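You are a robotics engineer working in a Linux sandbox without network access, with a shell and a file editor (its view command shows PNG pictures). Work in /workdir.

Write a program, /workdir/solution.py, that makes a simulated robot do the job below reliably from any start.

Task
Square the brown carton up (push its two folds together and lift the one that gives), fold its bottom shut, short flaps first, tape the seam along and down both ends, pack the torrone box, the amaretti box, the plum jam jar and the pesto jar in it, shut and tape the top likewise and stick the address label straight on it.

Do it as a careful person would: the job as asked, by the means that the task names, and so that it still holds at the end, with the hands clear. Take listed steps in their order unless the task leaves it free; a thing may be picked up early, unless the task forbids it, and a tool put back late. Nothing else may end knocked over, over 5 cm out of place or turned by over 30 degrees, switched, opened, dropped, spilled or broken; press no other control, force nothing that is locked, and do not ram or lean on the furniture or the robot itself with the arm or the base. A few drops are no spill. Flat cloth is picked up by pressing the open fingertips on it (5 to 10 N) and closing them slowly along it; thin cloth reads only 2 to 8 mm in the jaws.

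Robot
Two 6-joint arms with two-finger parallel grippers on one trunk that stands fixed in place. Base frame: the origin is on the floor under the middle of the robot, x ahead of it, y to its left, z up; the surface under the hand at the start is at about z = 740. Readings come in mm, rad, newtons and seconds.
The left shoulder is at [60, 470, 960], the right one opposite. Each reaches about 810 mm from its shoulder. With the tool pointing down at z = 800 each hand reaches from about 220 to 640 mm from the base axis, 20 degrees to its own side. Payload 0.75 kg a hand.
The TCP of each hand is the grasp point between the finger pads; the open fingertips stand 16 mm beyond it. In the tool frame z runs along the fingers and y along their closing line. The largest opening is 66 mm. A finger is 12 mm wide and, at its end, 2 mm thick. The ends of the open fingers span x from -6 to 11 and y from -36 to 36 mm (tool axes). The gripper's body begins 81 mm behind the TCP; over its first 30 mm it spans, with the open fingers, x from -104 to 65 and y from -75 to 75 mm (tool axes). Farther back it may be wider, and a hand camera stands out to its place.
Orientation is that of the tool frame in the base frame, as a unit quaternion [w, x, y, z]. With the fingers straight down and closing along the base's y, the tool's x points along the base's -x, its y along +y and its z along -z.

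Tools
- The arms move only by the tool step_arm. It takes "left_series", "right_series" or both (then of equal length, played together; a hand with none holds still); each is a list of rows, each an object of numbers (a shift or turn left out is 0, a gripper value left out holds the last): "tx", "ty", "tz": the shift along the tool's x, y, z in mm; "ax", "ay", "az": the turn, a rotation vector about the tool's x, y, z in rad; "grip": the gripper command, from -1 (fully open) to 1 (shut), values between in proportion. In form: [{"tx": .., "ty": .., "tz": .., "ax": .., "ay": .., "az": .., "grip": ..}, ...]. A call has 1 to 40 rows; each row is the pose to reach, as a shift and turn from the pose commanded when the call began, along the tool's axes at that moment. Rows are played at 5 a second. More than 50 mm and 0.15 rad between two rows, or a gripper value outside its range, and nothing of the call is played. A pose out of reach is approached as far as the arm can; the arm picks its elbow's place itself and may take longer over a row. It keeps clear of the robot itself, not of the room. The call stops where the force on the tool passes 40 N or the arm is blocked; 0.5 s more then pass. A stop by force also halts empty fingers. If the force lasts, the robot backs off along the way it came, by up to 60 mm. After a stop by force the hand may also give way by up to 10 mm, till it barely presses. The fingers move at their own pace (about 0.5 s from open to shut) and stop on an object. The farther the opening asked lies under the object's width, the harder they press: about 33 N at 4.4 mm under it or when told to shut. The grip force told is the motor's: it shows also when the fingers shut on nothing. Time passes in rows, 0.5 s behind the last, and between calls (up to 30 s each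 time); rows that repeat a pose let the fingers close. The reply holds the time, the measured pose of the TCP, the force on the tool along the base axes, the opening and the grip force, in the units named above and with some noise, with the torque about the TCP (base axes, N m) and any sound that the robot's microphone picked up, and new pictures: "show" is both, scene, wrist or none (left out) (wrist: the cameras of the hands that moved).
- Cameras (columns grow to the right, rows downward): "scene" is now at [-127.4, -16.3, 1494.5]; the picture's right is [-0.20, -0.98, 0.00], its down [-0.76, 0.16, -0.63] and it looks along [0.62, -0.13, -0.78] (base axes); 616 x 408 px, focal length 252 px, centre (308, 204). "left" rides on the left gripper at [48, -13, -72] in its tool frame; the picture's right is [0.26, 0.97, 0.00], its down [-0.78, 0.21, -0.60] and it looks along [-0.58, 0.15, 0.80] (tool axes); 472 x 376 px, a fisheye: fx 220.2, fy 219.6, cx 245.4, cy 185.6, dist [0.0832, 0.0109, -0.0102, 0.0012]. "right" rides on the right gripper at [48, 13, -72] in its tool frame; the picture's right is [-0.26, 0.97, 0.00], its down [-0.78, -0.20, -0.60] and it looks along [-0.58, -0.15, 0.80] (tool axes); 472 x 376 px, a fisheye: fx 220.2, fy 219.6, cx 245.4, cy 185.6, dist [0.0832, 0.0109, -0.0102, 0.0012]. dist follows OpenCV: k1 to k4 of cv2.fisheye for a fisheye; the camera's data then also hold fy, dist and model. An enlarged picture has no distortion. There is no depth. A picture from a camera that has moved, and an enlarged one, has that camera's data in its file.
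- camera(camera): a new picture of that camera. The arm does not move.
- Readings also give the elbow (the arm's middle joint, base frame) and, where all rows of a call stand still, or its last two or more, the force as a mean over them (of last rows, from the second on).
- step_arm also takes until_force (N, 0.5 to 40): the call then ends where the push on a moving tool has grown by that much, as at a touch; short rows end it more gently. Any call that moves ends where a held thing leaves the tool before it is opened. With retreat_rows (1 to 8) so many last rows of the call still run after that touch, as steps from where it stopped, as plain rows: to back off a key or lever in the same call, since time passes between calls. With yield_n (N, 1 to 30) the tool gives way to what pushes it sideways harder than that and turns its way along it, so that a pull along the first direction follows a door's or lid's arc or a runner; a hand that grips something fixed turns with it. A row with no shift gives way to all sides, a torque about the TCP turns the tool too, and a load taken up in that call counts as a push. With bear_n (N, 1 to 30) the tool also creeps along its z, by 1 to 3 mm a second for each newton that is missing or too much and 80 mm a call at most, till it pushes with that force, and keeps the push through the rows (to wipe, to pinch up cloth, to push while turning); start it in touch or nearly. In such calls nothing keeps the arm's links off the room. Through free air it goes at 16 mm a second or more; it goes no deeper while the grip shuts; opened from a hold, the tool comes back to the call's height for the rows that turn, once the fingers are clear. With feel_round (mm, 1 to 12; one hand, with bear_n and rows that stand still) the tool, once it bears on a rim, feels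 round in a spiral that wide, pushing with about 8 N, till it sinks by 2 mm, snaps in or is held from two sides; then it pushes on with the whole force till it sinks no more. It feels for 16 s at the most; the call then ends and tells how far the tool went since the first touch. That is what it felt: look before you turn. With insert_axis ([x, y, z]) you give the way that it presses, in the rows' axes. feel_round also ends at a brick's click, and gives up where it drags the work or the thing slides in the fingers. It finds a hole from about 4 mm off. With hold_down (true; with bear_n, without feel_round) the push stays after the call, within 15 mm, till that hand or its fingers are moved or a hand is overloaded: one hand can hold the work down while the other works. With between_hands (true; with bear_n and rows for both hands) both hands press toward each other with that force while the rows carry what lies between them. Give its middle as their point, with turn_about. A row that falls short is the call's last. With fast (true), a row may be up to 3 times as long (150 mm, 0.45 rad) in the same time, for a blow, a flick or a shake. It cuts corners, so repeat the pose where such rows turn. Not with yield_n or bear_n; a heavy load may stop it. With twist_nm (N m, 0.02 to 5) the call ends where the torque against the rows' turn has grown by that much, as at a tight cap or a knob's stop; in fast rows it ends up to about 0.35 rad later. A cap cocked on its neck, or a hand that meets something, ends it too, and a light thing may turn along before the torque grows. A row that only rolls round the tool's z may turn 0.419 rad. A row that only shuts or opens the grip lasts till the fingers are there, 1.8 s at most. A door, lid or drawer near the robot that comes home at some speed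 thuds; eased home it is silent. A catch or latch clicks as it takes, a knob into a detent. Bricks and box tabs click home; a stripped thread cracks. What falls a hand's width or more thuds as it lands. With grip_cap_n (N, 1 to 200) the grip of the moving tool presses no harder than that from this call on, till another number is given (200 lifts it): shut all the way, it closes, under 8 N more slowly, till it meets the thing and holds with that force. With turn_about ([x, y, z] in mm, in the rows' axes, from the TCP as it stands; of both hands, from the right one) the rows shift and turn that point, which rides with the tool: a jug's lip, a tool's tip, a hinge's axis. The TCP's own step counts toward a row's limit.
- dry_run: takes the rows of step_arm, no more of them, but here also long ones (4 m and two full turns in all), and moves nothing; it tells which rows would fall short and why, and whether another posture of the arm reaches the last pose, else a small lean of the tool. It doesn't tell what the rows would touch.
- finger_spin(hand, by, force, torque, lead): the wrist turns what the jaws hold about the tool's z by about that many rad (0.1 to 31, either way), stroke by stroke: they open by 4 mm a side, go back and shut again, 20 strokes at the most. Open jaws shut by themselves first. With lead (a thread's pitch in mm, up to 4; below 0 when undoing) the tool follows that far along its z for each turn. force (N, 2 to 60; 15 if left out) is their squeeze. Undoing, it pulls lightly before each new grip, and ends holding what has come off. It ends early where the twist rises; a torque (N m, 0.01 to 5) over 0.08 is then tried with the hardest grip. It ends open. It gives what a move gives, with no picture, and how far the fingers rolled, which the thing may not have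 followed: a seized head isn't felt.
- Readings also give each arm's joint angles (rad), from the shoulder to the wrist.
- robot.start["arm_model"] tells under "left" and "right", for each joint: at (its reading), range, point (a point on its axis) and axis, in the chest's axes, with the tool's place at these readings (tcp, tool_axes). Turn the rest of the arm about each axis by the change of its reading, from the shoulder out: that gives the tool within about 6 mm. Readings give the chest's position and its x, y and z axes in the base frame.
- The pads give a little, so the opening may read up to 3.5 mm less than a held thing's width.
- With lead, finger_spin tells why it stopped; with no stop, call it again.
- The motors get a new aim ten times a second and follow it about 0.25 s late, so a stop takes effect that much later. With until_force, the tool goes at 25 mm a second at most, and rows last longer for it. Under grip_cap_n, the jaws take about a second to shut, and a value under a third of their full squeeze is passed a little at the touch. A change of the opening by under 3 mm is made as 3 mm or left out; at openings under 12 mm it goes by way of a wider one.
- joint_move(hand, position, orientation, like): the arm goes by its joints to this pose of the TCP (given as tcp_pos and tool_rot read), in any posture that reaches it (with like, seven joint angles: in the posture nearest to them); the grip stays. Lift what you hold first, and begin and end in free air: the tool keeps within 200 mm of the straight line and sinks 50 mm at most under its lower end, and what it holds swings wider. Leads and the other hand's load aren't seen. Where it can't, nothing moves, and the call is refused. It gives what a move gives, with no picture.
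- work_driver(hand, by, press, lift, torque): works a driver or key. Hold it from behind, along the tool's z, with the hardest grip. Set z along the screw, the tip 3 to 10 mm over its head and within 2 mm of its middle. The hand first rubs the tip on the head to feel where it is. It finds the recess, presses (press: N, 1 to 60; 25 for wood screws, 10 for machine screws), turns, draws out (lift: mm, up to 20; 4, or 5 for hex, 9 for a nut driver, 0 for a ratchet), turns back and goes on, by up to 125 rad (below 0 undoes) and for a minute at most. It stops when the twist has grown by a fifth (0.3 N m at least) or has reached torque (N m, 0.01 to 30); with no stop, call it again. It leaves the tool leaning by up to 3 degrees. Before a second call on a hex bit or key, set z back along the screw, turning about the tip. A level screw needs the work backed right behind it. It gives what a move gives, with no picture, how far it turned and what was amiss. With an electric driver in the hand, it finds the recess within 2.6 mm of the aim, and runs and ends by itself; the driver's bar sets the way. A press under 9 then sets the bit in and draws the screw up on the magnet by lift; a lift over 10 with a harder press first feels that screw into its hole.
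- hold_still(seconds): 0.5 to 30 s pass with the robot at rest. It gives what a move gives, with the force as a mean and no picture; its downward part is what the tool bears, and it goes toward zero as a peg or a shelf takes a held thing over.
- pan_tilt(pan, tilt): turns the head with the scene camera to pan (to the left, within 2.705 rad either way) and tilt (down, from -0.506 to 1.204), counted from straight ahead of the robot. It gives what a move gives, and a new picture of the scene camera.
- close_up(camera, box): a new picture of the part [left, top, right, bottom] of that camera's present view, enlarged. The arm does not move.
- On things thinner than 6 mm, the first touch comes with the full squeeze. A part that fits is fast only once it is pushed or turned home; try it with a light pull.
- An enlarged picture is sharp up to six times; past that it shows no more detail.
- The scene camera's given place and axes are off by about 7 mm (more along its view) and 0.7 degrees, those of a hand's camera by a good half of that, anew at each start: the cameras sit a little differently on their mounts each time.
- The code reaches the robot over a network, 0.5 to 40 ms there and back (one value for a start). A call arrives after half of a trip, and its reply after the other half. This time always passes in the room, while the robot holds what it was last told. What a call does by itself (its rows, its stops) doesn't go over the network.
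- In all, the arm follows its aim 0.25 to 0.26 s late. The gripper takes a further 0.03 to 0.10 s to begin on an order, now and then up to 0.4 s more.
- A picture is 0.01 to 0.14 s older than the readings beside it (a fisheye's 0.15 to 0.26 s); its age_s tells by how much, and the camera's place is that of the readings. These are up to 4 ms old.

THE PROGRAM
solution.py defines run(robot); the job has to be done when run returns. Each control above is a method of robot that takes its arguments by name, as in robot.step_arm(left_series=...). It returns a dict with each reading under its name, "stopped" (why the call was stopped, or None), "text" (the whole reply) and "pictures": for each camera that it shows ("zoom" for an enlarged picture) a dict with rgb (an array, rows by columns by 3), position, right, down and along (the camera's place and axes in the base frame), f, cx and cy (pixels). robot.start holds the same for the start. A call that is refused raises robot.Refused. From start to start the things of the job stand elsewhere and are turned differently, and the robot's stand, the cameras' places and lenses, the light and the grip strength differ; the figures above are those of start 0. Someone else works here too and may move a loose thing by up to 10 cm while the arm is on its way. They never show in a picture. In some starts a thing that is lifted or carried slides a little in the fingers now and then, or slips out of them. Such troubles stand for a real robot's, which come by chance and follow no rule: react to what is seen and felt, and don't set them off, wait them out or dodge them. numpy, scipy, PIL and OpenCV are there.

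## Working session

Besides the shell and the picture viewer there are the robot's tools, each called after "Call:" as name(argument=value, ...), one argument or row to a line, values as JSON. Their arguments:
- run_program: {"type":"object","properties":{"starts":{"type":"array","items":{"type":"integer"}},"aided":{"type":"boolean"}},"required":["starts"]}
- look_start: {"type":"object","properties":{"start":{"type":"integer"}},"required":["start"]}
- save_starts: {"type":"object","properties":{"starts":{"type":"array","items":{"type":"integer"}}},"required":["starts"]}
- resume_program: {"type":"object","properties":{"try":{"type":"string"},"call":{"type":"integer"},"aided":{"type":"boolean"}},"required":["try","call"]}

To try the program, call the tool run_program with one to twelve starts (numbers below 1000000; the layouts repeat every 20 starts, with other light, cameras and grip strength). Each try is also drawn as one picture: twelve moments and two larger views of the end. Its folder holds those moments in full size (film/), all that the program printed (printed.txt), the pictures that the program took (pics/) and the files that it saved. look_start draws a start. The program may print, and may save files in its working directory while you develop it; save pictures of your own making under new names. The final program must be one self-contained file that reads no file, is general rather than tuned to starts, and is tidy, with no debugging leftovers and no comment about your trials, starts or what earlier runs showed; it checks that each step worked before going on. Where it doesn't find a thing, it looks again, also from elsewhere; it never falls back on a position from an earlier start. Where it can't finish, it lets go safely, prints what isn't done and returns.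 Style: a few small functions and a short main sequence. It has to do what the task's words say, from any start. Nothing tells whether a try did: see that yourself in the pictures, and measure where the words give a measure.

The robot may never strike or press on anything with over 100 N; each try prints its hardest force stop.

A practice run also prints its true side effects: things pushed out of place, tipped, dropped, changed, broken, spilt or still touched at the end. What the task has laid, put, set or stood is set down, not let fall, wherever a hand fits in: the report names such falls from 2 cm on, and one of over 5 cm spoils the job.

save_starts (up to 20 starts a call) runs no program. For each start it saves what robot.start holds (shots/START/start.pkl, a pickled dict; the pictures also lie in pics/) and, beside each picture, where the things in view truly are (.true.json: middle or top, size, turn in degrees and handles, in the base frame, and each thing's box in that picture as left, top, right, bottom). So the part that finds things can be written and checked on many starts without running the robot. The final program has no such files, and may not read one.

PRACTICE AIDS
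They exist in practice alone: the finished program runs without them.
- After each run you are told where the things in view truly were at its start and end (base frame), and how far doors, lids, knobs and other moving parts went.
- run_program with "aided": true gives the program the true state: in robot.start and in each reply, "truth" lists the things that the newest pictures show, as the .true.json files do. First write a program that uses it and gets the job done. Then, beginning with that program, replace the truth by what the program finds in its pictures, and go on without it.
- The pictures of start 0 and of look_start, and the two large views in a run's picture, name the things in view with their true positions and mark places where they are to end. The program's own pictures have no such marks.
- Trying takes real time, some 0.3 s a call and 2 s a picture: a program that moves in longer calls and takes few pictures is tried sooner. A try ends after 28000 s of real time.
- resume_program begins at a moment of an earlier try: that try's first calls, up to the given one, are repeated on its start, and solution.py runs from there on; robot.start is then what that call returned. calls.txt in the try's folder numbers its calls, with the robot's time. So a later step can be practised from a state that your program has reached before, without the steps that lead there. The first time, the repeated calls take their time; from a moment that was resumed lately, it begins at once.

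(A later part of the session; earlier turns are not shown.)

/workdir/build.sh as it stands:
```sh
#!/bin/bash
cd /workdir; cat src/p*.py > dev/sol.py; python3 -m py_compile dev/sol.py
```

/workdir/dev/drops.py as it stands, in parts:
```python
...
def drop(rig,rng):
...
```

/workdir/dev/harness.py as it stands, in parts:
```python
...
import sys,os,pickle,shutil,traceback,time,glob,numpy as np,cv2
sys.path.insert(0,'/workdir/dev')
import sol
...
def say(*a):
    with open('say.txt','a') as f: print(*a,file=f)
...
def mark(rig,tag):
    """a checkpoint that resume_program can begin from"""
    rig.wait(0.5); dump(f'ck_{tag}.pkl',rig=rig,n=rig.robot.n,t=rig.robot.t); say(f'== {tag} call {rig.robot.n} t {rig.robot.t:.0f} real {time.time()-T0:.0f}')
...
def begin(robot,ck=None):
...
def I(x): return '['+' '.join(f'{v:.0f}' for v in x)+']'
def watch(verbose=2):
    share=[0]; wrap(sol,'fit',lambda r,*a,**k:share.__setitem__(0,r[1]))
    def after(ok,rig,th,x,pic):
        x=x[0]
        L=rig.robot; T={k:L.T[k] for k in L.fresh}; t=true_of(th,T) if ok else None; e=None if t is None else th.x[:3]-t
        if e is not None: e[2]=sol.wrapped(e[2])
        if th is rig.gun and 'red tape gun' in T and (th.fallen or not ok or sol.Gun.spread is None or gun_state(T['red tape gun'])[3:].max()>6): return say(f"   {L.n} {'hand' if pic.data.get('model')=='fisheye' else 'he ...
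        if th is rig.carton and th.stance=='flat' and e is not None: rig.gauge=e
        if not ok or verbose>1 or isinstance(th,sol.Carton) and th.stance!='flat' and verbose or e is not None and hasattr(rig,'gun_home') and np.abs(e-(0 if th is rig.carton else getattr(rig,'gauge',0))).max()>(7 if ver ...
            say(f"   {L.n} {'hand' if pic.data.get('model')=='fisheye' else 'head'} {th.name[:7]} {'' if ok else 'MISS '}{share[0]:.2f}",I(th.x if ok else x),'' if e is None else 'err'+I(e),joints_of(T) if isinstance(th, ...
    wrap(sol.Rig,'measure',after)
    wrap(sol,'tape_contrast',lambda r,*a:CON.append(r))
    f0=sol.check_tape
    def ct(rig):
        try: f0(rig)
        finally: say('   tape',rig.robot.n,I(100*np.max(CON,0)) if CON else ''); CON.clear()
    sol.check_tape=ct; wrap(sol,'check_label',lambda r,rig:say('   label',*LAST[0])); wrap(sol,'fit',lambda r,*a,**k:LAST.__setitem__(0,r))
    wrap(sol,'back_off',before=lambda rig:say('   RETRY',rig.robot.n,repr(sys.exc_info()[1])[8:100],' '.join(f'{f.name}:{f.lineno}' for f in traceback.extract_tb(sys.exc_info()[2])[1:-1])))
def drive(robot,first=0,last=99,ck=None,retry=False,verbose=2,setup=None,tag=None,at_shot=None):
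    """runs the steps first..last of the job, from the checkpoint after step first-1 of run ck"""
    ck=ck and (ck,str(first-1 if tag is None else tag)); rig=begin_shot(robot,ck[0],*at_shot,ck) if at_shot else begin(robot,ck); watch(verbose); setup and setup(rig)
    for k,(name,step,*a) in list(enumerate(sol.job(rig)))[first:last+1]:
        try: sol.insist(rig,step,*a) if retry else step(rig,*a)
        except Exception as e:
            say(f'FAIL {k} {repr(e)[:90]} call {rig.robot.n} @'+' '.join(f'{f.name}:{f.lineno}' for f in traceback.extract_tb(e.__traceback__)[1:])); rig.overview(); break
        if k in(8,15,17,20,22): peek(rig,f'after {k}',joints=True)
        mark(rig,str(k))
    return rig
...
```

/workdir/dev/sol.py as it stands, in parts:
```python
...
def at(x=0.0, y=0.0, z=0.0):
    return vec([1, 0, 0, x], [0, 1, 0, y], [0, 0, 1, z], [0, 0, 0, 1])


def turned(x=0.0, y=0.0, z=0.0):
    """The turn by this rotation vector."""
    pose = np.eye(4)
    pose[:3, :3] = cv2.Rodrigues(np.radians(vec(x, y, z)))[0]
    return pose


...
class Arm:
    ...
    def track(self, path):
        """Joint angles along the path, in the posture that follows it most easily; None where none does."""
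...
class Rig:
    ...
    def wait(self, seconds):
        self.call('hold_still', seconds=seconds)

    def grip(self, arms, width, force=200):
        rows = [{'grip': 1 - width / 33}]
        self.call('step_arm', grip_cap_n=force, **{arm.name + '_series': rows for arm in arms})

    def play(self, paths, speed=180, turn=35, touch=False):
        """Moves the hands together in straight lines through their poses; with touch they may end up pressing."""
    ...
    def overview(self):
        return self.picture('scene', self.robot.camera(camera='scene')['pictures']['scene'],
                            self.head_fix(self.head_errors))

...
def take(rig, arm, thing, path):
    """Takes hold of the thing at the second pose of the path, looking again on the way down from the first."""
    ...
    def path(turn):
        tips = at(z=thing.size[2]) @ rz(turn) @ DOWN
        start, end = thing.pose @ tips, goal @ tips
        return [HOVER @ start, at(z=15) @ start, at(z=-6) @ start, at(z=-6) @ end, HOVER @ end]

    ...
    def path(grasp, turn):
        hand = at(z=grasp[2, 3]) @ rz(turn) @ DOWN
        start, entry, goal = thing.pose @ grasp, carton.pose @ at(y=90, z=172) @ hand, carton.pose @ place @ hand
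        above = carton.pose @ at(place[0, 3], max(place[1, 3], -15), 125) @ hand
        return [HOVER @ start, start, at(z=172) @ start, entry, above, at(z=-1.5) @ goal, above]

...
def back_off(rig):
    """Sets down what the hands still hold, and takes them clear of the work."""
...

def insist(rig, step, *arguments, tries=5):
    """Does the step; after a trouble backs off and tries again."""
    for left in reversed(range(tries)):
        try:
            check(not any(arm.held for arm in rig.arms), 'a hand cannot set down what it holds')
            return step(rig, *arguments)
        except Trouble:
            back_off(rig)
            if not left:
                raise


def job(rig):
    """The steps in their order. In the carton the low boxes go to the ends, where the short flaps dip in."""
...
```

Call:
resume_program(
  try="099_start228",
  call=813,
)

```text
start 228: the program ran to its end; ended at 1178 s after 51 calls; force stops 0; side effects: none; picture: runs/102_start228/film.png
truly, at the start (base frame, mm): brown carton middle [345.0, -170.0, 742.0], turned -90.0 degrees; torrone box middle [272.0, 0.0, 755.0], turned -12.0 degrees; brown carton inside top [295.0, -170.0, 823.0], turned -90.0 degrees; amaretti box middle [393.0, 40.0, 758.0], turned -89.0 degrees; plum jam jar middle [376.0, 163.0, 770.0], turned -15.0 degrees; pesto jar middle [238.0, 108.0, 770.0], turned -164.0 degrees; address label middle [505.0, 40.0, 815.0], turned -90.0 degrees; brown carton back wall middle [345.0, -330.0, 751.0], turned to 178.0 degrees (shut 90.0, open 0.0); brown carton left wall middle [345.0, -135.0, 748.0], turned to 2.0 degrees (shut 90.0, open 0.0); brown carton back top flap middle [441.0, -330.0, 751.0], turned to 0.0 degrees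 (shut 90.0, open 0.0); brown carton back bottom flap middle [249.0, -330.0, 751.0], turned to 0.0 degrees (shut 90.0, open 0.0); brown carton front top flap middle [441.0, -170.0, 742.0], turned to 0.0 degrees (shut 90.0, open 0.0); brown carton front bottom flap middle [249.0, -170.0, 742.0], turned to 0.0 degrees (shut 90.0, open 0.0); brown carton left top flap middle [437.0, -135.0, 748.0], turned to 0.0 degrees (shut 90.0, open 0.0); brown carton left bottom flap middle [253.0, -135.0, 748.0], turned to 0.0 degrees (shut 90.0, open 0.0); red tape gun middle [369.0, -546.0, 769.0], turned 10.0 degrees
truly, at the end (base frame, mm): brown carton middle [408.0, -153.0, 797.0], turned -58.0 degrees; torrone box middle [382.0, -265.0, 762.0], turned 33.0 degrees; plum jam jar middle [380.0, -176.0, 774.0], turned 16.0 degrees; pesto jar middle [314.0, -218.0, 774.0], turned -132.0 degrees; address label middle [505.0, 40.0, 815.0], turned -90.0 degrees; red tape gun middle [491.0, -652.0, 769.0], turned 15.0 degrees; brown carton right wall middle [401.0, -296.0, 797.0], turned to 88.9 degrees (shut 90.0, open 0.0); brown carton right top flap middle [379.0, -262.0, 848.0], turned to 92.3 degrees (shut 90.0, open 0.0)
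truly, parts that move: brown carton back wall turns from 90 (shut) to 0 (open) degrees: 178 at the start, 91.1 to 178 on the way, 91.1 at the end; brown carton left wall turns from 90 (shut) to 0 (open) degrees: 2 at the start, 2 to 88.9 on the way, 88.9 at the end; brown carton back top flap turns from 90 (shut) to 0 (open) degrees: 0 at the start, 0 to 48.4 on the way, 48.4 at the end; brown carton back bottom flap turns from 90 (shut) to 0 (open) degrees: 0 at the start, 0 to 0 on the way, 0 at the end; brown carton front top flap turns from 90 (shut) to 0 (open) degrees: 0 at the start, 0 to 48 on the way, 48 at the end; brown carton front bottom flap turns from 90 (shut) to 0 (open) degrees: 0 at the start, 0 to 90 on the way, 90 at the end; brown carton left top flap turns from 90 (shut) to 0 (open) degrees: 0 at the start, 0 to 87.8 on the way, 87.8 at the end; brown carton left bottom flap turns from 90 (shut) to 0 (open) degrees: 0 at the start, 0 to 0 on the way, 0 at the end
```

```bash
cd /workdir; head -20 runs/102_start228/say.txt | cut -c1-190
```

```text
   817 head tape gu 0.70 [568 -457 158 3]  
   835 head tape gu 0.68 [500 -539 39 3]  
   841 head tape gu 0.77 [572 -661 18 0]  
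   845 hand tape gu 0.88 [571 -659 20 0]  
   850 hand tape gu 0.93 [572 -659 19 0]  
   863 hand tape gu 0.87 [521 -640 14 0]  
== 19 call 864 t 1178 real 124
```

```bash
cd /workdir; for r in runs/08[4-8]* runs/09[0134789]*; do [ -f $r/say.txt ] && grep -H "RETRY.*\(held thing\|slipped\|not as it should\)" $r/say.txt | sed -e 's/.*runs.//; s/.say.txt: *RETRY//; s/_start/ /' -e "s/'a move was stopped (stopped in row [0-9]* (\(.\)[a-z]* hand): the held[^:]*: the comm[a-z]*/\1/" -e 's/:[0-9]*//g' | cut -c1-130; done; ls -d runs/08[4-8]* runs/09[0134789]* | wc -l
```

```text
084 4 154 'a move was stopped (stopped in row 5 (left hand) the held thing left the tool; the command make_room set_aside move_to 
084 8 224 'a move was stopped (stopped in row 1 (left hand) the held thing left the tool; the command make_room set_aside move_to 
087 0 618 'the plum jam jar slipped out') pack carry
087 10 211 'the pesto jar slipped out') set_aside move_to carry
087 10 787 'a move was stopped (stopped in row 16 (right hand) the held thing left the tool; the comma tape_seam take_gun play rec
087 13 245 'the plum jam jar slipped out') set_aside move_to carry
087 13 691 'the plum jam jar slipped out') pack carry
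087 4 646 'the plum jam jar slipped out') pack carry
087 7 633 'the plum jam jar slipped out') pack carry
088 1 204 'a move was stopped (stopped in row 2 (left hand) the held thing left the tool; the command set_aside move_to carry reac
088 13 409 'a move was stopped (stopped in row 5 (right hand) the held thing left the tool; the comman tape_seam take_gun play rec
088 15 475 'a move was stopped (stopped in row 12 (right hand) the held thing left the tool; the comma tape_seam take_gun play rec
088 17 387 'a move was stopped (stopped in row 17 (right hand) the held thing left the tool; the comma tape_seam take_gun play rec
088 4 391 'a move was stopped (stopped in row 13 (right hand) the held thing left the tool; the comma tape_seam take_gun play reco
088 4 572 'a move was stopped (stopped in row 5 (left hand) the held thing left the tool; the command pack carry play recover
088 4 683 'a move was stopped (stopped in row 7 (left hand) the held thing left the tool; the command pack carry play recover
088 4 742 'a move was stopped (stopped in row 6 (left hand) the held thing left the tool; the command pack carry play recover
088 7 237 'a move was stopped (stopped in row 6 (left hand) the held thing left the tool; the command set_aside move_to carry reac
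088 7 424 'a move was stopped (stopped in row 11 (right hand) the held thing left the tool; the comma tape_seam take_gun play reco
090 13 598 'a move was stopped (stopped in row 6 (left hand) the held thing left the tool; the command pack carry play recover
093 117 227 'a move was stopped (stopped in row 4 (left hand) the held thing left the tool; the command set_aside move_to carry re
094 119 144 'a move was stopped (stopped in row 5 (left hand) the held thing left the tool; the command set_aside move_to carry pl
098 204 695 'a move was stopped (stopped in row 5 (left hand) the held thing left the tool; the command pack carry play recover
098 213 177 'a move was stopped (stopped in row 6 (left hand) the held thing left the tool; the command set_aside move_to carry re
098 218 199 'a move was stopped (stopped in row 5 (left hand) the held thing left the tool; the command set_aside move_to carry re
099 228 809 'a move was stopped (stopped in row 4 (right hand) the held thing left the tool; the comman tape_seam reach play recov
099 236 206 'a move was stopped (stopped in row 6 (left hand) the held thing left the tool; the command set_aside move_to carry re
099 236 228 'a move was stopped (stopped in row 6 (left hand) the held thing left the tool; the command set_aside move_to carry re
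78
```

```bash
cd /workdir; cat > dev/stress.py <<'EOF'
"""the whole job, with the goods and the gun let fall on purpose"""
import sys; sys.path.insert(0,'/workdir/dev')
from harness import *
from sol import *
import drops
def drop_good(rig,thing,place,rng):
    arm=rig.left; f=sol.carry
    def carry(rig,arm,th,path):
        if len(path)!=7: return f(rig,arm,th,path)
        grasp=take(rig,arm,th,path); h=rng.uniform(50,140); end=at(z=h)@grasp; tilt=end@turned(*rng.uniform(-14,14,2),0)
        rig.play({arm:[end]+([tilt] if arm.track([end,tilt]) is not None else [])},speed=90); say(f'  drop {th.name} from {h:.0f} at',I(th.x),'call',rig.robot.n); rig.grip([arm],66); rig.wait(1); rig.grip([arm],0); raise Dropped()
    sol.carry=carry
    try: sol.insist(rig,pack,thing,place)
    except Dropped: sol.back_off(rig)
    finally: sol.carry=f
class Dropped(Exception): pass
def run(robot):
    rig=begin(robot); watch(0); rng=None
    for k,(name,step,*a) in enumerate(sol.job(rig)):
        try:
            if k==2: rng=np.random.default_rng(int(abs(rig.carton.x[0])*1000))
            if step is pack:
                for i in range(3 if isinstance(a[0],Jar) else 1): drop_good(rig,*a,rng); mark(rig,f'{k}d{i}')
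            if k==8:
                for i in range(2):
                    sol.insist(rig,park_gun); sol.insist(rig,shift_carton,rig.taping_place)
                    try: drops.drop(rig,rng)
                    except Trouble: sol.back_off(rig)
                    mark(rig,f'{k}d{i}')
            if k==18: break
            sol.insist(rig,step,*a,tries=3)
        except Exception as e:
            say(f'FAIL {k} {repr(e)[:90]} call {rig.robot.n} @'+' '.join(f'{f.name}:{f.lineno}' for f in traceback.extract_tb(e.__traceback__)[1:])); rig.overview(); break
        mark(rig,str(k))
    rig.overview()
EOF
./build.sh; printf "import sys; sys.path.insert(0,'/workdir/dev')\nfrom stress import run\n" > solution.py; sed -i 's/^def insist(rig, step, \*arguments, tries=5)/def insist(rig, step, *arguments, tries=5)/' src/p9.py
```

```text
(no output)
```

Call:
run_program(
  starts=[204,205,208,211,212,213,216,218],
  aided=true,
)

```text
start 204: the program ran to its end; ended at 909 s after 648 calls; force stops 0; side effects: none; picture: runs/103_start204/film.png
truly, at the start (base frame, mm): brown carton middle [345.0, -70.0, 742.0], turned -90.0 degrees; torrone box middle [310.0, 145.0, 755.0], turned -89.0 degrees; brown carton inside top [295.0, -70.0, 823.0], turned -90.0 degrees; amaretti box middle [393.0, 140.0, 758.0], turned -89.0 degrees; plum jam jar middle [227.0, 105.0, 770.0], turned -90.0 degrees; pesto jar middle [364.0, 256.0, 770.0], turned -9.0 degrees; address label middle [505.0, 140.0, 815.0], turned -90.0 degrees; brown carton left bottom flap middle [253.0, -35.0, 748.0], turned to 0.0 degrees (shut 90.0, open 0.0); brown carton front bottom flap middle [249.0, -70.0, 742.0], turned to 0.0 degrees (shut 90.0, open 0.0); brown carton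 left wall middle [345.0, -35.0, 748.0], turned to 2.0 degrees (shut 90.0, open 0.0); brown carton back bottom flap middle [249.0, -230.0, 751.0], turned to 0.0 degrees (shut 90.0, open 0.0); brown carton back wall middle [345.0, -230.0, 751.0], turned to 178.0 degrees (shut 90.0, open 0.0); brown carton left top flap middle [437.0, -35.0, 748.0], turned to 0.0 degrees (shut 90.0, open 0.0); brown carton front top flap middle [441.0, -70.0, 742.0], turned to 0.0 degrees (shut 90.0, open 0.0); label feeder middle [531.0, 140.0, 777.0], turned -90.0 degrees; brown carton back top flap middle [441.0, -230.0, 751.0], turned to 0.0 degrees (shut 90.0, open 0.0)
truly, at the end (base frame, mm): brown carton middle [268.0, -245.0, 876.0], turned -56.0 degrees; torrone box middle [579.0, 462.0, 755.0], turned 0.0 degrees; amaretti box middle [275.0, 462.0, 758.0], turned 91.0 degrees; plum jam jar middle [456.0, 460.0, 770.0], turned -91.0 degrees; pesto jar middle [366.0, 459.0, 770.0], turned -8.0 degrees; address label middle [505.0, 140.0, 815.0], turned -90.0 degrees; brown carton right wall middle [403.0, -300.0, 876.0], turned to 87.6 degrees (shut 90.0, open 0.0); brown carton right bottom flap middle [382.0, -266.0, 921.0], turned to 100.3 degrees (shut 90.0, open 0.0); brown carton front bottom flap middle [295.0, -227.0, 956.0], turned to 53.3 degrees (shut 90.0, open 0.0); brown carton back bottom flap middle [381.0, -178.0, 956.0], turned to 53.3 degrees (shut 90.0, open 0.0); red tape gun middle [587.0, -543.0, 789.0], turned -163.0 degrees; brown carton right top flap middle [402.0, -300.0, 784.0], turned to 0.0 degrees (shut 90.0, open 0.0); brown carton back wall middle [408.0, -160.0, 876.0], turned to 92.4 degrees (shut 90.0, open 0.0); brown carton left bottom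 flap middle [294.0, -139.0, 920.0], turned to 101.8 degrees (shut 90.0, open 0.0); brown carton front top flap middle [268.0, -245.0, 780.0], turned to -0.2 degrees (shut 90.0, open 0.0); brown carton back top flap middle [408.0, -160.0, 780.0], turned to 0.0 degrees (shut 90.0, open 0.0)
truly, parts that move: brown carton left bottom flap turns from 90 (shut) to 0 (open) degrees: 0 at the start, 0 to 166.8 on the way, 101.8 at the end; brown carton front bottom flap turns from 90 (shut) to 0 (open) degrees: 0 at the start, 0 to 90.6 on the way, 53.3 at the end; brown carton left wall turns from 90 (shut) to 0 (open) degrees: 2 at the start, 2 to 135 on the way, 87.6 at the end; brown carton back bottom flap turns from 90 (shut) to 0 (open) degrees: 0 at the start, 0 to 90.5 on the way, 53.3 at the end; brown carton back wall turns from 90 (shut) to 0 (open) degrees: 178 at the start, 45 to 178 on the way, 92.4 at the end; brown carton left top flap turns from 90 (shut) to 0 (open) degrees: 0 at the start, 0 to 0 on the way, -0 at the end; brown carton front top flap turns from 90 (shut) to 0 (open) degrees: 0 at the start, -0.2 to 1 on the way, -0.2 at the end; brown carton back top flap turns from 90 (shut) to 0 (open) degrees: 0 at the start, 0 to 2.2 on the way, 0 at the end

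start 205: the program ran to its end; ended at 1480 s after 1137 calls; force stops 1, the hardest at 50 N; side effects: none; picture: runs/103_start205/film.png
truly, at the start (base frame, mm): brown carton middle [360.0, -98.0, 742.0], turned -73.0 degrees; torrone box middle [411.0, 310.0, 755.0], turned -157.0 degrees; brown carton inside top [312.0, -112.0, 823.0], turned -73.0 degrees; amaretti box middle [520.0, 127.0, 758.0], turned -88.0 degrees; plum jam jar middle [419.0, 104.0, 770.0], turned 80.0 degrees; pesto jar middle [322.0, 118.0, 770.0], turned 150.0 degrees; address label middle [607.0, 115.0, 815.0], turned -98.0 degrees; brown carton back wall middle [405.0, -251.0, 751.0], turned to 178.0 degrees (shut 90.0, open 0.0); brown carton left wall middle [350.0, -64.0, 748.0], turned to 2.0 degrees (shut 90.0, open 0.0); brown carton back bottom flap middle [313.0, -279.0, 751.0], turned to 0.0 degrees (shut 90.0, open 0.0); brown carton back top flap middle [498.0, -224.0, 751.0], turned to 0.0 degrees (shut 90.0, open 0.0); brown carton front bottom flap middle [267.0, -126.0, 742.0], turned to 0.0 degrees (shut 90.0, open 0.0); brown carton front top flap middle [452.0, -71.0, 742.0], turned to 0.0 degrees (shut 90.0, open 0.0); brown carton left bottom flap middle [261.0, -91.0, 748.0], turned to 0.0 degrees (shut 90.0, open 0.0); brown carton left top flap middle [438.0, -38.0, 748.0], turned to 0.0 degrees (shut 90.0, open 0.0); red tape gun middle [524.0, -436.0, 769.0], turned 13.0 degrees
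truly, at the end (base frame, mm): brown carton middle [428.0, 20.0, 797.0], turned -90.0 degrees; torrone box middle [340.0, -65.0, 762.0], turned 179.0 degrees; amaretti box middle [348.0, 105.0, 765.0], turned 2.0 degrees; plum jam jar middle [385.0, 15.0, 774.0], turned -161.0 degrees; pesto jar middle [307.0, 14.0, 774.0], turned -136.0 degrees; address label middle [607.0, 115.0, 815.0], turned -98.0 degrees; brown carton left top flap middle [346.0, 172.0, 866.0], turned to -65.9 degrees (shut 90.0, open 0.0); brown carton left wall middle [347.0, 134.0, 797.0], turned to 87.6 degrees (shut 90.0, open 0.0); brown carton left bottom flap middle [349.0, 94.0, 746.0], turned to 90.0 degrees (shut 90.0, open 0.0); brown carton front top flap middle [465.0, 20.0, 872.0], turned to -62.6 degrees (shut 90.0, open 0.0); brown carton back top flap middle [228.0, 15.0, 870.0], turned to -64.7 degrees (shut 90.0, open 0.0); brown carton back wall middle [265.0, 15.0, 797.0], turned to 92.4 degrees (shut 90.0, open 0.0); brown carton front bottom flap middle [388.0, 21.0, 742.0], turned to 90.3 degrees (shut 90.0, open 0.0); red tape gun middle [457.0, -675.0, 769.0], turned -3.0 degrees; label feeder middle [632.0, 112.0, 777.0], turned -98.0 degrees; brown carton right bottom flap middle [345.0, -59.0, 746.0], turned to 90.0 degrees (shut 90.0, open 0.0)
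truly, parts that move: brown carton back wall turns from 90 (shut) to 0 (open) degrees: 178 at the start, 45 to 178 on the way, 92.4 at the end; brown carton left wall turns from 90 (shut) to 0 (open) degrees: 2 at the start, 2 to 135 on the way, 87.6 at the end; brown carton back bottom flap turns from 90 (shut) to 0 (open) degrees: 0 at the start, 0 to 90.6 on the way, 90.3 at the end; brown carton back top flap turns from 90 (shut) to 0 (open) degrees: 0 at the start, -108.6 to 2.5 on the way, -64.7 at the end; brown carton front bottom flap turns from 90 (shut) to 0 (open) degrees: 0 at the start, 0 to 90.6 on the way, 90.3 at the end; brown carton front top flap turns from 90 (shut) to 0 (open) degrees: 0 at the start, -105.4 to 0.6 on the way, -62.6 at the end; brown carton left bottom flap turns from 90 (shut) to 0 (open) degrees: 0 at the start, 0 to 166.2 on the way, 90 at the end; brown carton left top flap turns from 90 (shut) to 0 (open) degrees: 0 at the start, -110.3 to 0 on the way, -65.9 at the end

start 208: the program ran to its end; ended at 1272 s after 946 calls; force stops 0; side effects: gift jam was dropped, not set down; plum jam jar was let fall 10 cm into its place; picture: runs/103_start208/film.png
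truly, at the start (base frame, mm): brown carton middle [345.0, -170.0, 742.0], turned -90.0 degrees; torrone box middle [272.0, 0.0, 755.0], turned -12.0 degrees; brown carton inside top [295.0, -170.0, 823.0], turned -90.0 degrees; amaretti box middle [393.0, 40.0, 758.0], turned -89.0 degrees; plum jam jar middle [376.0, 163.0, 770.0], turned -15.0 degrees; pesto jar middle [238.0, 108.0, 770.0], turned -164.0 degrees; address label middle [505.0, 40.0, 815.0], turned -90.0 degrees; brown carton left wall middle [345.0, -135.0, 748.0], turned to 2.0 degrees (shut 90.0, open 0.0); brown carton left top flap middle [437.0, -135.0, 748.0], turned to 0.0 degrees (shut 90.0, open 0.0); brown carton front top flap middle [441.0, -170.0, 742.0], turned to 0.0 degrees (shut 90.0, open 0.0); brown carton back wall middle [345.0, -330.0, 751.0], turned to 178.0 degrees (shut 90.0, open 0.0); brown carton left bottom flap middle [253.0, -135.0, 748.0], turned to 0.0 degrees (shut 90.0, open 0.0); brown carton front bottom flap middle [249.0, -170.0, 742.0], turned to 0.0 degrees (shut 90.0, open 0.0); brown carton back top flap middle [441.0, -330.0, 751.0], turned to 0.0 degrees (shut 90.0, open 0.0); label feeder middle [531.0, 40.0, 777.0], turned -90.0 degrees; brown carton back bottom flap middle [249.0, -330.0, 751.0], turned to 0.0 degrees (shut 90.0, open 0.0)
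truly, at the end (base frame, mm): brown carton middle [413.0, 22.0, 797.0], turned -87.0 degrees; torrone box middle [342.0, -68.0, 763.0], turned 6.0 degrees; brown carton inside top [331.0, 18.0, 748.0], turned -87.0 degrees; amaretti box middle [329.0, 98.0, 765.0], turned 3.0 degrees; plum jam jar middle [646.0, 352.0, 766.0], turned -41.0 degrees; pesto jar middle [441.0, 389.0, 770.0], turned -163.0 degrees; address label middle [505.0, 40.0, 815.0], turned -90.0 degrees; brown carton left top flap middle [322.0, 168.0, 866.0], turned to -64.8 degrees (shut 90.0, open 0.0); brown carton right top flap middle [341.0, -139.0, 866.0], turned to -65.5 degrees (shut 90.0, open 0.0); red tape gun middle [474.0, -730.0, 769.0], turned 16.0 degrees; brown carton left wall middle [325.0, 131.0, 797.0], turned to 87.6 degrees (shut 90.0, open 0.0); brown carton right wall middle [338.0, -102.0, 797.0], turned to 87.6 degrees (shut 90.0, open 0.0)
truly, parts that move: brown carton left wall turns from 90 (shut) to 0 (open) degrees: 2 at the start, 2 to 135 on the way, 87.6 at the end; brown carton left top flap turns from 90 (shut) to 0 (open) degrees: 0 at the start, -108.7 to 0 on the way, -64.8 at the end; brown carton front top flap turns from 90 (shut) to 0 (open) degrees: 0 at the start, -106.2 to 1.1 on the way, -63 at the end; brown carton back wall turns from 90 (shut) to 0 (open) degrees: 178 at the start, 45 to 178 on the way, 92.4 at the end; brown carton left bottom flap turns from 90 (shut) to 0 (open) degrees: 0 at the start, 0 to 164.6 on the way, 90 at the end; brown carton front bottom flap turns from 90 (shut) to 0 (open) degrees: 0 at the start, 0 to 90.5 on the way, 90.3 at the end; brown carton back top flap turns from 90 (shut) to 0 (open) degrees: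 0 at the start, -103.9 to 1.5 on the way, -61.7 at the end; brown carton back bottom flap turns from 90 (shut) to 0 (open) degrees: 0 at the start, 0 to 90.6 on the way, 90.3 at the end

start 211: the program ran to its end; ended at 625 s after 454 calls; force stops 0; side effects: none; picture: runs/103_start211/film.png
truly, at the start (base frame, mm): brown carton middle [328.0, -267.0, 742.0], turned -74.0 degrees; torrone box middle [367.0, -11.0, 755.0], turned -99.0 degrees; brown carton inside top [280.0, -280.0, 823.0], turned -74.0 degrees; amaretti box middle [261.0, 157.0, 758.0], turned 171.0 degrees; plum jam jar middle [226.0, -59.0, 770.0], turned -86.0 degrees; pesto jar middle [222.0, 56.0, 770.0], turned -177.0 degrees; address label middle [500.0, 86.0, 815.0], turned -103.0 degrees; label feeder middle [526.0, 80.0, 777.0], turned -103.0 degrees; brown carton front top flap middle [421.0, -240.0, 742.0], turned to 0.0 degrees (shut 90.0, open 0.0); brown carton left top flap middle [407.0, -208.0, 748.0], turned to 0.0 degrees (shut 90.0, open 0.0); brown carton left wall middle [318.0, -233.0, 748.0], turned to 2.0 degrees (shut 90.0, open 0.0); brown carton back top flap middle [464.0, -394.0, 751.0], turned to 0.0 degrees (shut 90.0, open 0.0); brown carton back wall middle [372.0, -420.0, 751.0], turned to 178.0 degrees (shut 90.0, open 0.0); brown carton front bottom flap middle [235.0, -293.0, 742.0], turned to 0.0 degrees (shut 90.0, open 0.0); brown carton left bottom flap middle [229.0, -258.0, 748.0], turned to 0.0 degrees (shut 90.0, open 0.0); brown carton back bottom flap middle [279.0, -447.0, 751.0], turned to 0.0 degrees (shut 90.0, open 0.0)
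truly, at the end (base frame, mm): brown carton middle [284.0, -218.0, 876.0], turned -54.0 degrees; torrone box middle [409.0, 344.0, 755.0], turned 179.0 degrees; amaretti box middle [583.0, 345.0, 758.0], turned 179.0 degrees; plum jam jar middle [246.0, 343.0, 770.0], turned -86.0 degrees; pesto jar middle [575.0, 254.0, 770.0], turned -177.0 degrees; address label middle [500.0, 86.0, 815.0], turned -103.0 degrees; brown carton right wall middle [421.0, -266.0, 876.0], turned to 87.6 degrees (shut 90.0, open 0.0); brown carton right bottom flap middle [399.0, -234.0, 919.0], turned to 103.6 degrees (shut 90.0, open 0.0); red tape gun middle [337.0, -363.0, 767.0], turned 18.0 degrees; brown carton front bottom flap middle [311.0, -198.0, 956.0], turned to 53.4 degrees (shut 90.0, open 0.0); brown carton right top flap middle [420.0, -266.0, 784.0], turned to 1.4 degrees (shut 90.0, open 0.0); brown carton back bottom flap middle [394.0, -146.0, 956.0], turned to 53.3 degrees (shut 90.0, open 0.0); brown carton front top flap middle [285.0, -217.0, 780.0], turned to 1.0 degrees (shut 90.0, open 0.0); brown carton back wall middle [420.0, -126.0, 876.0], turned to 92.4 degrees (shut 90.0, open 0.0); brown carton left bottom flap middle [306.0, -111.0, 924.0], turned to 96.6 degrees (shut 90.0, open 0.0); leaflet middle [711.0, -356.0, 873.0], turned -92.0 degrees
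truly, parts that move: brown carton front top flap turns from 90 (shut) to 0 (open) degrees: 0 at the start, -2.1 to 1 on the way, 1 at the end; brown carton left top flap turns from 90 (shut) to 0 (open) degrees: 0 at the start, 0 to 0 on the way, 0 at the end; brown carton left wall turns from 90 (shut) to 0 (open) degrees: 2 at the start, 2 to 135 on the way, 87.6 at the end; brown carton back top flap turns from 90 (shut) to 0 (open) degrees: 0 at the start, -0.2 to 3.9 on the way, 1.6 at the end; brown carton back wall turns from 90 (shut) to 0 (open) degrees: 178 at the start, 45 to 178 on the way, 92.4 at the end; brown carton front bottom flap turns from 90 (shut) to 0 (open) degrees: 0 at the start, -1 to 90.5 on the way, 53.4 at the end; brown carton left bottom flap turns from 90 (shut) to 0 (open) degrees: 0 at the start, 0 to 158.6 on the way, 96.6 at the end; brown carton back bottom flap turns from 90 (shut) to 0 (open) degrees: 0 at the start, -1 to 90.6 on the way, 53.3 at the end

start 212: the program ran to its end; ended at 1376 s after 1055 calls; force stops 0; side effects: gift jam broken; gift jam was dropped, not set down; picture: runs/103_start212/film.png
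truly, at the start (base frame, mm): brown carton middle [422.0, -136.0, 742.0], turned -68.0 degrees; torrone box middle [420.0, 95.0, 755.0], turned -84.0 degrees; brown carton inside top [376.0, -154.0, 823.0], turned -68.0 degrees; amaretti box middle [507.0, 107.0, 758.0], turned -74.0 degrees; plum jam jar middle [306.0, 66.0, 770.0], turned -82.0 degrees; pesto jar middle [366.0, 247.0, 770.0], turned -75.0 degrees; address label middle [626.0, 69.0, 815.0], turned -89.0 degrees; brown carton left bottom flap middle [323.0, -138.0, 748.0], turned to 0.0 degrees (shut 90.0, open 0.0); brown carton front bottom flap middle [333.0, -172.0, 742.0], turned to 0.0 degrees (shut 90.0, open 0.0); brown carton left wall middle [409.0, -103.0, 748.0], turned to 2.0 degrees (shut 90.0, open 0.0); brown carton left top flap middle [494.0, -68.0, 748.0], turned to 0.0 degrees (shut 90.0, open 0.0); brown carton back bottom flap middle [393.0, -320.0, 751.0], turned to 0.0 degrees (shut 90.0, open 0.0); brown carton front top flap middle [511.0, -99.0, 742.0], turned to 0.0 degrees (shut 90.0, open 0.0); brown carton back wall middle [483.0, -284.0, 751.0], turned to 178.0 degrees (shut 90.0, open 0.0); brown carton back top flap middle [572.0, -247.0, 751.0], turned to 0.0 degrees (shut 90.0, open 0.0)
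truly, at the end (base frame, mm): brown carton middle [428.0, 15.0, 797.0], turned -92.0 degrees; torrone box middle [345.0, -66.0, 764.0], turned -2.0 degrees; brown carton inside top [347.0, 18.0, 748.0], turned -92.0 degrees; amaretti box middle [350.0, 98.0, 766.0], turned -2.0 degrees; plum jam jar middle [7978.0, 6842.0, -59983.0], turned -78.0 degrees; pesto jar middle [588.0, 351.0, 770.0], turned -76.0 degrees; address label middle [626.0, 69.0, 815.0], turned -89.0 degrees; red tape gun middle [434.0, -692.0, 769.0], turned 11.0 degrees; brown carton left top flap middle [350.0, 168.0, 866.0], turned to -65.1 degrees (shut 90.0, open 0.0); brown carton right top flap middle [343.0, -139.0, 866.0], turned to -65.4 degrees (shut 90.0, open 0.0); brown carton left wall middle [350.0, 131.0, 797.0], turned to 87.6 degrees (shut 90.0, open 0.0); brown carton right wall middle [342.0, -102.0, 797.0], turned to 87.6 degrees (shut 90.0, open 0.0)
truly, parts that move: brown carton left bottom flap turns from 90 (shut) to 0 (open) degrees: 0 at the start, 0 to 166 on the way, 90.4 at the end; brown carton front bottom flap turns from 90 (shut) to 0 (open) degrees: 0 at the start, 0 to 90.6 on the way, 90.3 at the end; brown carton left wall turns from 90 (shut) to 0 (open) degrees: 2 at the start, 2 to 135 on the way, 87.6 at the end; brown carton left top flap turns from 90 (shut) to 0 (open) degrees: 0 at the start, -109.2 to 0 on the way, -65.1 at the end; brown carton back bottom flap turns from 90 (shut) to 0 (open) degrees: 0 at the start, 0 to 90.6 on the way, 90.3 at the end; brown carton front top flap turns from 90 (shut) to 0 (open) degrees: 0 at the start, -103.8 to 2.6 on the way, -61.4 at the end; brown carton back wall turns from 90 (shut) to 0 (open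) degrees: 178 at the start, 45 to 178 on the way, 92.4 at the end; brown carton back top flap turns from 90 (shut) to 0 (open) degrees: 0 at the start, -107.6 to 3.8 on the way, -63.9 at the end

start 213: the program ran to its end; ended at 1464 s after 1102 calls; force stops 0; side effects: gift jam was dropped, not set down; plum jam jar was let fall 9 cm into its place; picture: runs/103_start213/film.png
truly, at the start (base frame, mm): brown carton middle [339.0, -158.0, 742.0], turned -62.0 degrees; torrone box middle [405.0, 184.0, 755.0], turned 159.0 degrees; brown carton inside top [295.0, -181.0, 823.0], turned -62.0 degrees; amaretti box middle [462.0, 64.0, 758.0], turned -50.0 degrees; plum jam jar middle [272.0, 34.0, 770.0], turned -87.0 degrees; pesto jar middle [263.0, 126.0, 770.0], turned -68.0 degrees; address label middle [577.0, 69.0, 815.0], turned -84.0 degrees; brown carton left wall middle [322.0, -127.0, 748.0], turned to 2.0 degrees (shut 90.0, open 0.0); brown carton left bottom flap middle [241.0, -170.0, 748.0], turned to 0.0 degrees (shut 90.0, open 0.0); brown carton front bottom flap middle [254.0, -203.0, 742.0], turned to 0.0 degrees (shut 90.0, open 0.0); brown carton left top flap middle [404.0, -83.0, 748.0], turned to 0.0 degrees (shut 90.0, open 0.0); brown carton front top flap middle [424.0, -112.0, 742.0], turned to 0.0 degrees (shut 90.0, open 0.0); brown carton back wall middle [414.0, -299.0, 751.0], turned to 178.0 degrees (shut 90.0, open 0.0); brown carton back bottom flap middle [329.0, -344.0, 751.0], turned to 0.0 degrees (shut 90.0, open 0.0); brown carton back top flap middle [499.0, -254.0, 751.0], turned to 0.0 degrees (shut 90.0, open 0.0); label feeder middle [603.0, 72.0, 777.0], turned -84.0 degrees
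truly, at the end (base frame, mm): brown carton middle [411.0, 16.0, 797.0], turned -89.0 degrees; torrone box middle [332.0, -70.0, 762.0], turned -178.0 degrees; brown carton inside top [329.0, 14.0, 748.0], turned -89.0 degrees; amaretti box middle [328.0, 93.0, 765.0], turned 1.0 degrees; plum jam jar middle [234.0, 381.0, 767.0], turned 173.0 degrees; pesto jar middle [442.0, 445.0, 770.0], turned -68.0 degrees; address label middle [577.0, 69.0, 815.0], turned -84.0 degrees; red tape gun middle [446.0, -631.0, 769.0], turned 13.0 degrees; brown carton left top flap middle [324.0, 165.0, 866.0], turned to -64.9 degrees (shut 90.0, open 0.0); brown carton right top flap middle [334.0, -143.0, 866.0], turned to -65.1 degrees (shut 90.0, open 0.0); brown carton left wall middle [326.0, 128.0, 797.0], turned to 87.6 degrees (shut 90.0, open 0.0); brown carton right wall middle [332.0, -106.0, 797.0], turned to 87.6 degrees (shut 90.0, open 0.0)
truly, parts that move: brown carton left wall turns from 90 (shut) to 0 (open) degrees: 2 at the start, 2 to 135 on the way, 87.6 at the end; brown carton left bottom flap turns from 90 (shut) to 0 (open) degrees: 0 at the start, 0 to 163.9 on the way, 90 at the end; brown carton front bottom flap turns from 90 (shut) to 0 (open) degrees: 0 at the start, 0 to 90.5 on the way, 90.3 at the end; brown carton left top flap turns from 90 (shut) to 0 (open) degrees: 0 at the start, -108.9 to 0 on the way, -64.9 at the end; brown carton front top flap turns from 90 (shut) to 0 (open) degrees: 0 at the start, -104.7 to 1 on the way, -61.9 at the end; brown carton back wall turns from 90 (shut) to 0 (open) degrees: 178 at the start, 45 to 178 on the way, 92.4 at the end; brown carton back bottom flap turns from 90 (shut) to 0 (open) degrees: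 0 at the start, 0 to 90.5 on the way, 90.3 at the end; brown carton back top flap turns from 90 (shut) to 0 (open) degrees: 0 at the start, -103.5 to 2.3 on the way, -61.4 at the end

start 216: the program ran to its end; ended at 1122 s after 852 calls; force stops 2, the hardest at 44 N; side effects: none; picture: runs/103_start216/film.png
truly, at the start (base frame, mm): brown carton middle [302.0, -201.0, 742.0], turned -97.0 degrees; torrone box middle [310.0, 45.0, 755.0], turned -89.0 degrees; brown carton inside top [253.0, -195.0, 823.0], turned -97.0 degrees; amaretti box middle [407.0, 106.0, 758.0], turned 63.0 degrees; plum jam jar middle [231.0, 5.0, 770.0], turned -101.0 degrees; pesto jar middle [238.0, 104.0, 770.0], turned -76.0 degrees; address label middle [556.0, 41.0, 815.0], turned -79.0 degrees; brown carton back top flap middle [378.0, -371.0, 751.0], turned to 0.0 degrees (shut 90.0, open 0.0); brown carton back wall middle [282.0, -359.0, 751.0], turned to 178.0 degrees (shut 90.0, open 0.0); brown carton front top flap middle [398.0, -213.0, 742.0], turned to 0.0 degrees (shut 90.0, open 0.0); red tape gun middle [390.0, -578.0, 769.0], turned 22.0 degrees; brown carton left top flap middle [398.0, -177.0, 748.0], turned to 0.0 degrees (shut 90.0, open 0.0); brown carton left wall middle [306.0, -166.0, 748.0], turned to 2.0 degrees (shut 90.0, open 0.0); brown carton back bottom flap middle [187.0, -347.0, 751.0], turned to 0.0 degrees (shut 90.0, open 0.0); leaflet middle [716.0, -300.0, 873.0], turned -94.0 degrees; label feeder middle [581.0, 46.0, 777.0], turned -79.0 degrees
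truly, at the end (base frame, mm): brown carton middle [409.0, 14.0, 797.0], turned -86.0 degrees; torrone box middle [339.0, -76.0, 762.0], turned 7.0 degrees; brown carton inside top [327.0, 8.0, 748.0], turned -86.0 degrees; amaretti box middle [319.0, 90.0, 765.0], turned 4.0 degrees; plum jam jar middle [463.0, 372.0, 767.0], turned 8.0 degrees; pesto jar middle [246.0, 395.0, 770.0], turned -76.0 degrees; address label middle [556.0, 41.0, 815.0], turned -79.0 degrees; red tape gun middle [479.0, -689.0, 769.0], turned 15.0 degrees; brown carton right top flap middle [340.0, -148.0, 866.0], turned to -65.8 degrees (shut 90.0, open 0.0); brown carton left top flap middle [315.0, 158.0, 867.0], turned to -63.4 degrees (shut 90.0, open 0.0); leaflet middle [728.0, -291.0, 873.0], turned -91.0 degrees; brown carton left wall middle [319.0, 122.0, 797.0], turned to 87.8 degrees (shut 90.0, open 0.0); brown carton right wall middle [336.0, -111.0, 797.0], turned to 87.8 degrees (shut 90.0, open 0.0)
truly, parts that move: brown carton back top flap turns from 90 (shut) to 0 (open) degrees: 0 at the start, -103.4 to 2.7 on the way, -61.4 at the end; brown carton back wall turns from 90 (shut) to 0 (open) degrees: 178 at the start, 45 to 178 on the way, 92.2 at the end; brown carton front top flap turns from 90 (shut) to 0 (open) degrees: 0 at the start, -104.1 to 2.3 on the way, -61.7 at the end; brown carton left top flap turns from 90 (shut) to 0 (open) degrees: 0 at the start, -106.4 to 0 on the way, -63.4 at the end; brown carton left wall turns from 90 (shut) to 0 (open) degrees: 2 at the start, 2 to 135 on the way, 87.8 at the end; brown carton back bottom flap turns from 90 (shut) to 0 (open) degrees: 0 at the start, -0.2 to 90.6 on the way, 90.3 at the end; brown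 carton front bottom flap turns from 90 (shut) to 0 (open) degrees: 0 at the start, -0.1 to 90.5 on the way, 90.3 at the end; brown carton left bottom flap turns from 90 (shut) to 0 (open) degrees: 0 at the start, 0 to 159.4 on the way, 90 at the end

start 218: the program ran to its end; ended at 1222 s after 929 calls; force stops 0; side effects: none; picture: runs/103_start218/film.png
truly, at the start (base frame, mm): brown carton middle [390.0, -112.0, 742.0], turned -67.0 degrees; torrone box middle [409.0, 245.0, 755.0], turned -95.0 degrees; brown carton inside top [345.0, -131.0, 823.0], turned -67.0 degrees; amaretti box middle [524.0, 227.0, 758.0], turned -80.0 degrees; plum jam jar middle [527.0, 104.0, 770.0], turned 20.0 degrees; pesto jar middle [354.0, 94.0, 770.0], turned -74.0 degrees; address label middle [615.0, 177.0, 815.0], turned -96.0 degrees; brown carton left bottom flap middle [292.0, -116.0, 748.0], turned to 0.0 degrees (shut 90.0, open 0.0); brown carton front bottom flap middle [302.0, -149.0, 742.0], turned to 0.0 degrees (shut 90.0, open 0.0); brown carton left wall middle [377.0, -79.0, 748.0], turned to 2.0 degrees (shut 90.0, open 0.0); brown carton left top flap middle [462.0, -43.0, 748.0], turned to 0.0 degrees (shut 90.0, open 0.0); brown carton front top flap middle [479.0, -74.0, 742.0], turned to 0.0 degrees (shut 90.0, open 0.0); brown carton back bottom flap middle [364.0, -297.0, 751.0], turned to 0.0 degrees (shut 90.0, open 0.0); brown carton back wall middle [453.0, -259.0, 751.0], turned to 178.0 degrees (shut 90.0, open 0.0); label feeder middle [641.0, 175.0, 777.0], turned -96.0 degrees; brown carton back top flap middle [542.0, -221.0, 751.0], turned to 0.0 degrees (shut 90.0, open 0.0)
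truly, at the end (base frame, mm): brown carton middle [290.0, -241.0, 876.0], turned -59.0 degrees; torrone box middle [582.0, 458.0, 755.0], turned 180.0 degrees; brown carton inside top [360.0, -198.0, 926.0], turned -59.0 degrees; amaretti box middle [277.0, 458.0, 758.0], turned 90.0 degrees; plum jam jar middle [368.0, 460.0, 770.0], turned 21.0 degrees; pesto jar middle [459.0, 460.0, 770.0], turned -74.0 degrees; address label middle [615.0, 177.0, 815.0], turned -96.0 degrees; brown carton right bottom flap middle [403.0, -266.0, 921.0], turned to 100.2 degrees (shut 90.0, open 0.0); brown carton right wall middle [423.0, -301.0, 876.0], turned to 87.6 degrees (shut 90.0, open 0.0); brown carton front bottom flap middle [318.0, -224.0, 956.0], turned to 53.3 degrees (shut 90.0, open 0.0); brown carton back bottom flap middle [406.0, -178.0, 956.0], turned to 53.3 degrees (shut 90.0, open 0.0); brown carton right top flap middle [422.0, -301.0, 784.0], turned to 0.7 degrees (shut 90.0, open 0.0); brown carton back wall middle [434.0, -161.0, 876.0], turned to 92.4 degrees (shut 90.0, open 0.0); brown carton left bottom flap middle [321.0, -136.0, 921.0], turned to 100.0 degrees (shut 90.0, open 0.0); brown carton front top flap middle [290.0, -241.0, 780.0], turned to -0.2 degrees (shut 90.0, open 0.0); red tape gun middle [395.0, -789.0, 789.0], turned -6.0 degrees
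truly, parts that move: brown carton left bottom flap turns from 90 (shut) to 0 (open) degrees: 0 at the start, 0 to 164 on the way, 100 at the end; brown carton front bottom flap turns from 90 (shut) to 0 (open) degrees: 0 at the start, 0 to 90.5 on the way, 53.3 at the end; brown carton left wall turns from 90 (shut) to 0 (open) degrees: 2 at the start, 2 to 135 on the way, 87.6 at the end; brown carton left top flap turns from 90 (shut) to 0 (open) degrees: 0 at the start, 0 to 0 on the way, -0 at the end; brown carton front top flap turns from 90 (shut) to 0 (open) degrees: 0 at the start, -0.3 to 0.6 on the way, -0.2 at the end; brown carton back bottom flap turns from 90 (shut) to 0 (open) degrees: 0 at the start, 0 to 90.6 on the way, 53.3 at the end; brown carton back wall turns from 90 (shut) to 0 (open) degrees: 178 at the start, 45 to 178 on the way, 92.4 at the end; brown carton back top flap turns from 90 (shut) to 0 (open) degrees: 0 at the start, 0 to 4.1 on the way, 0.5 at the end
```

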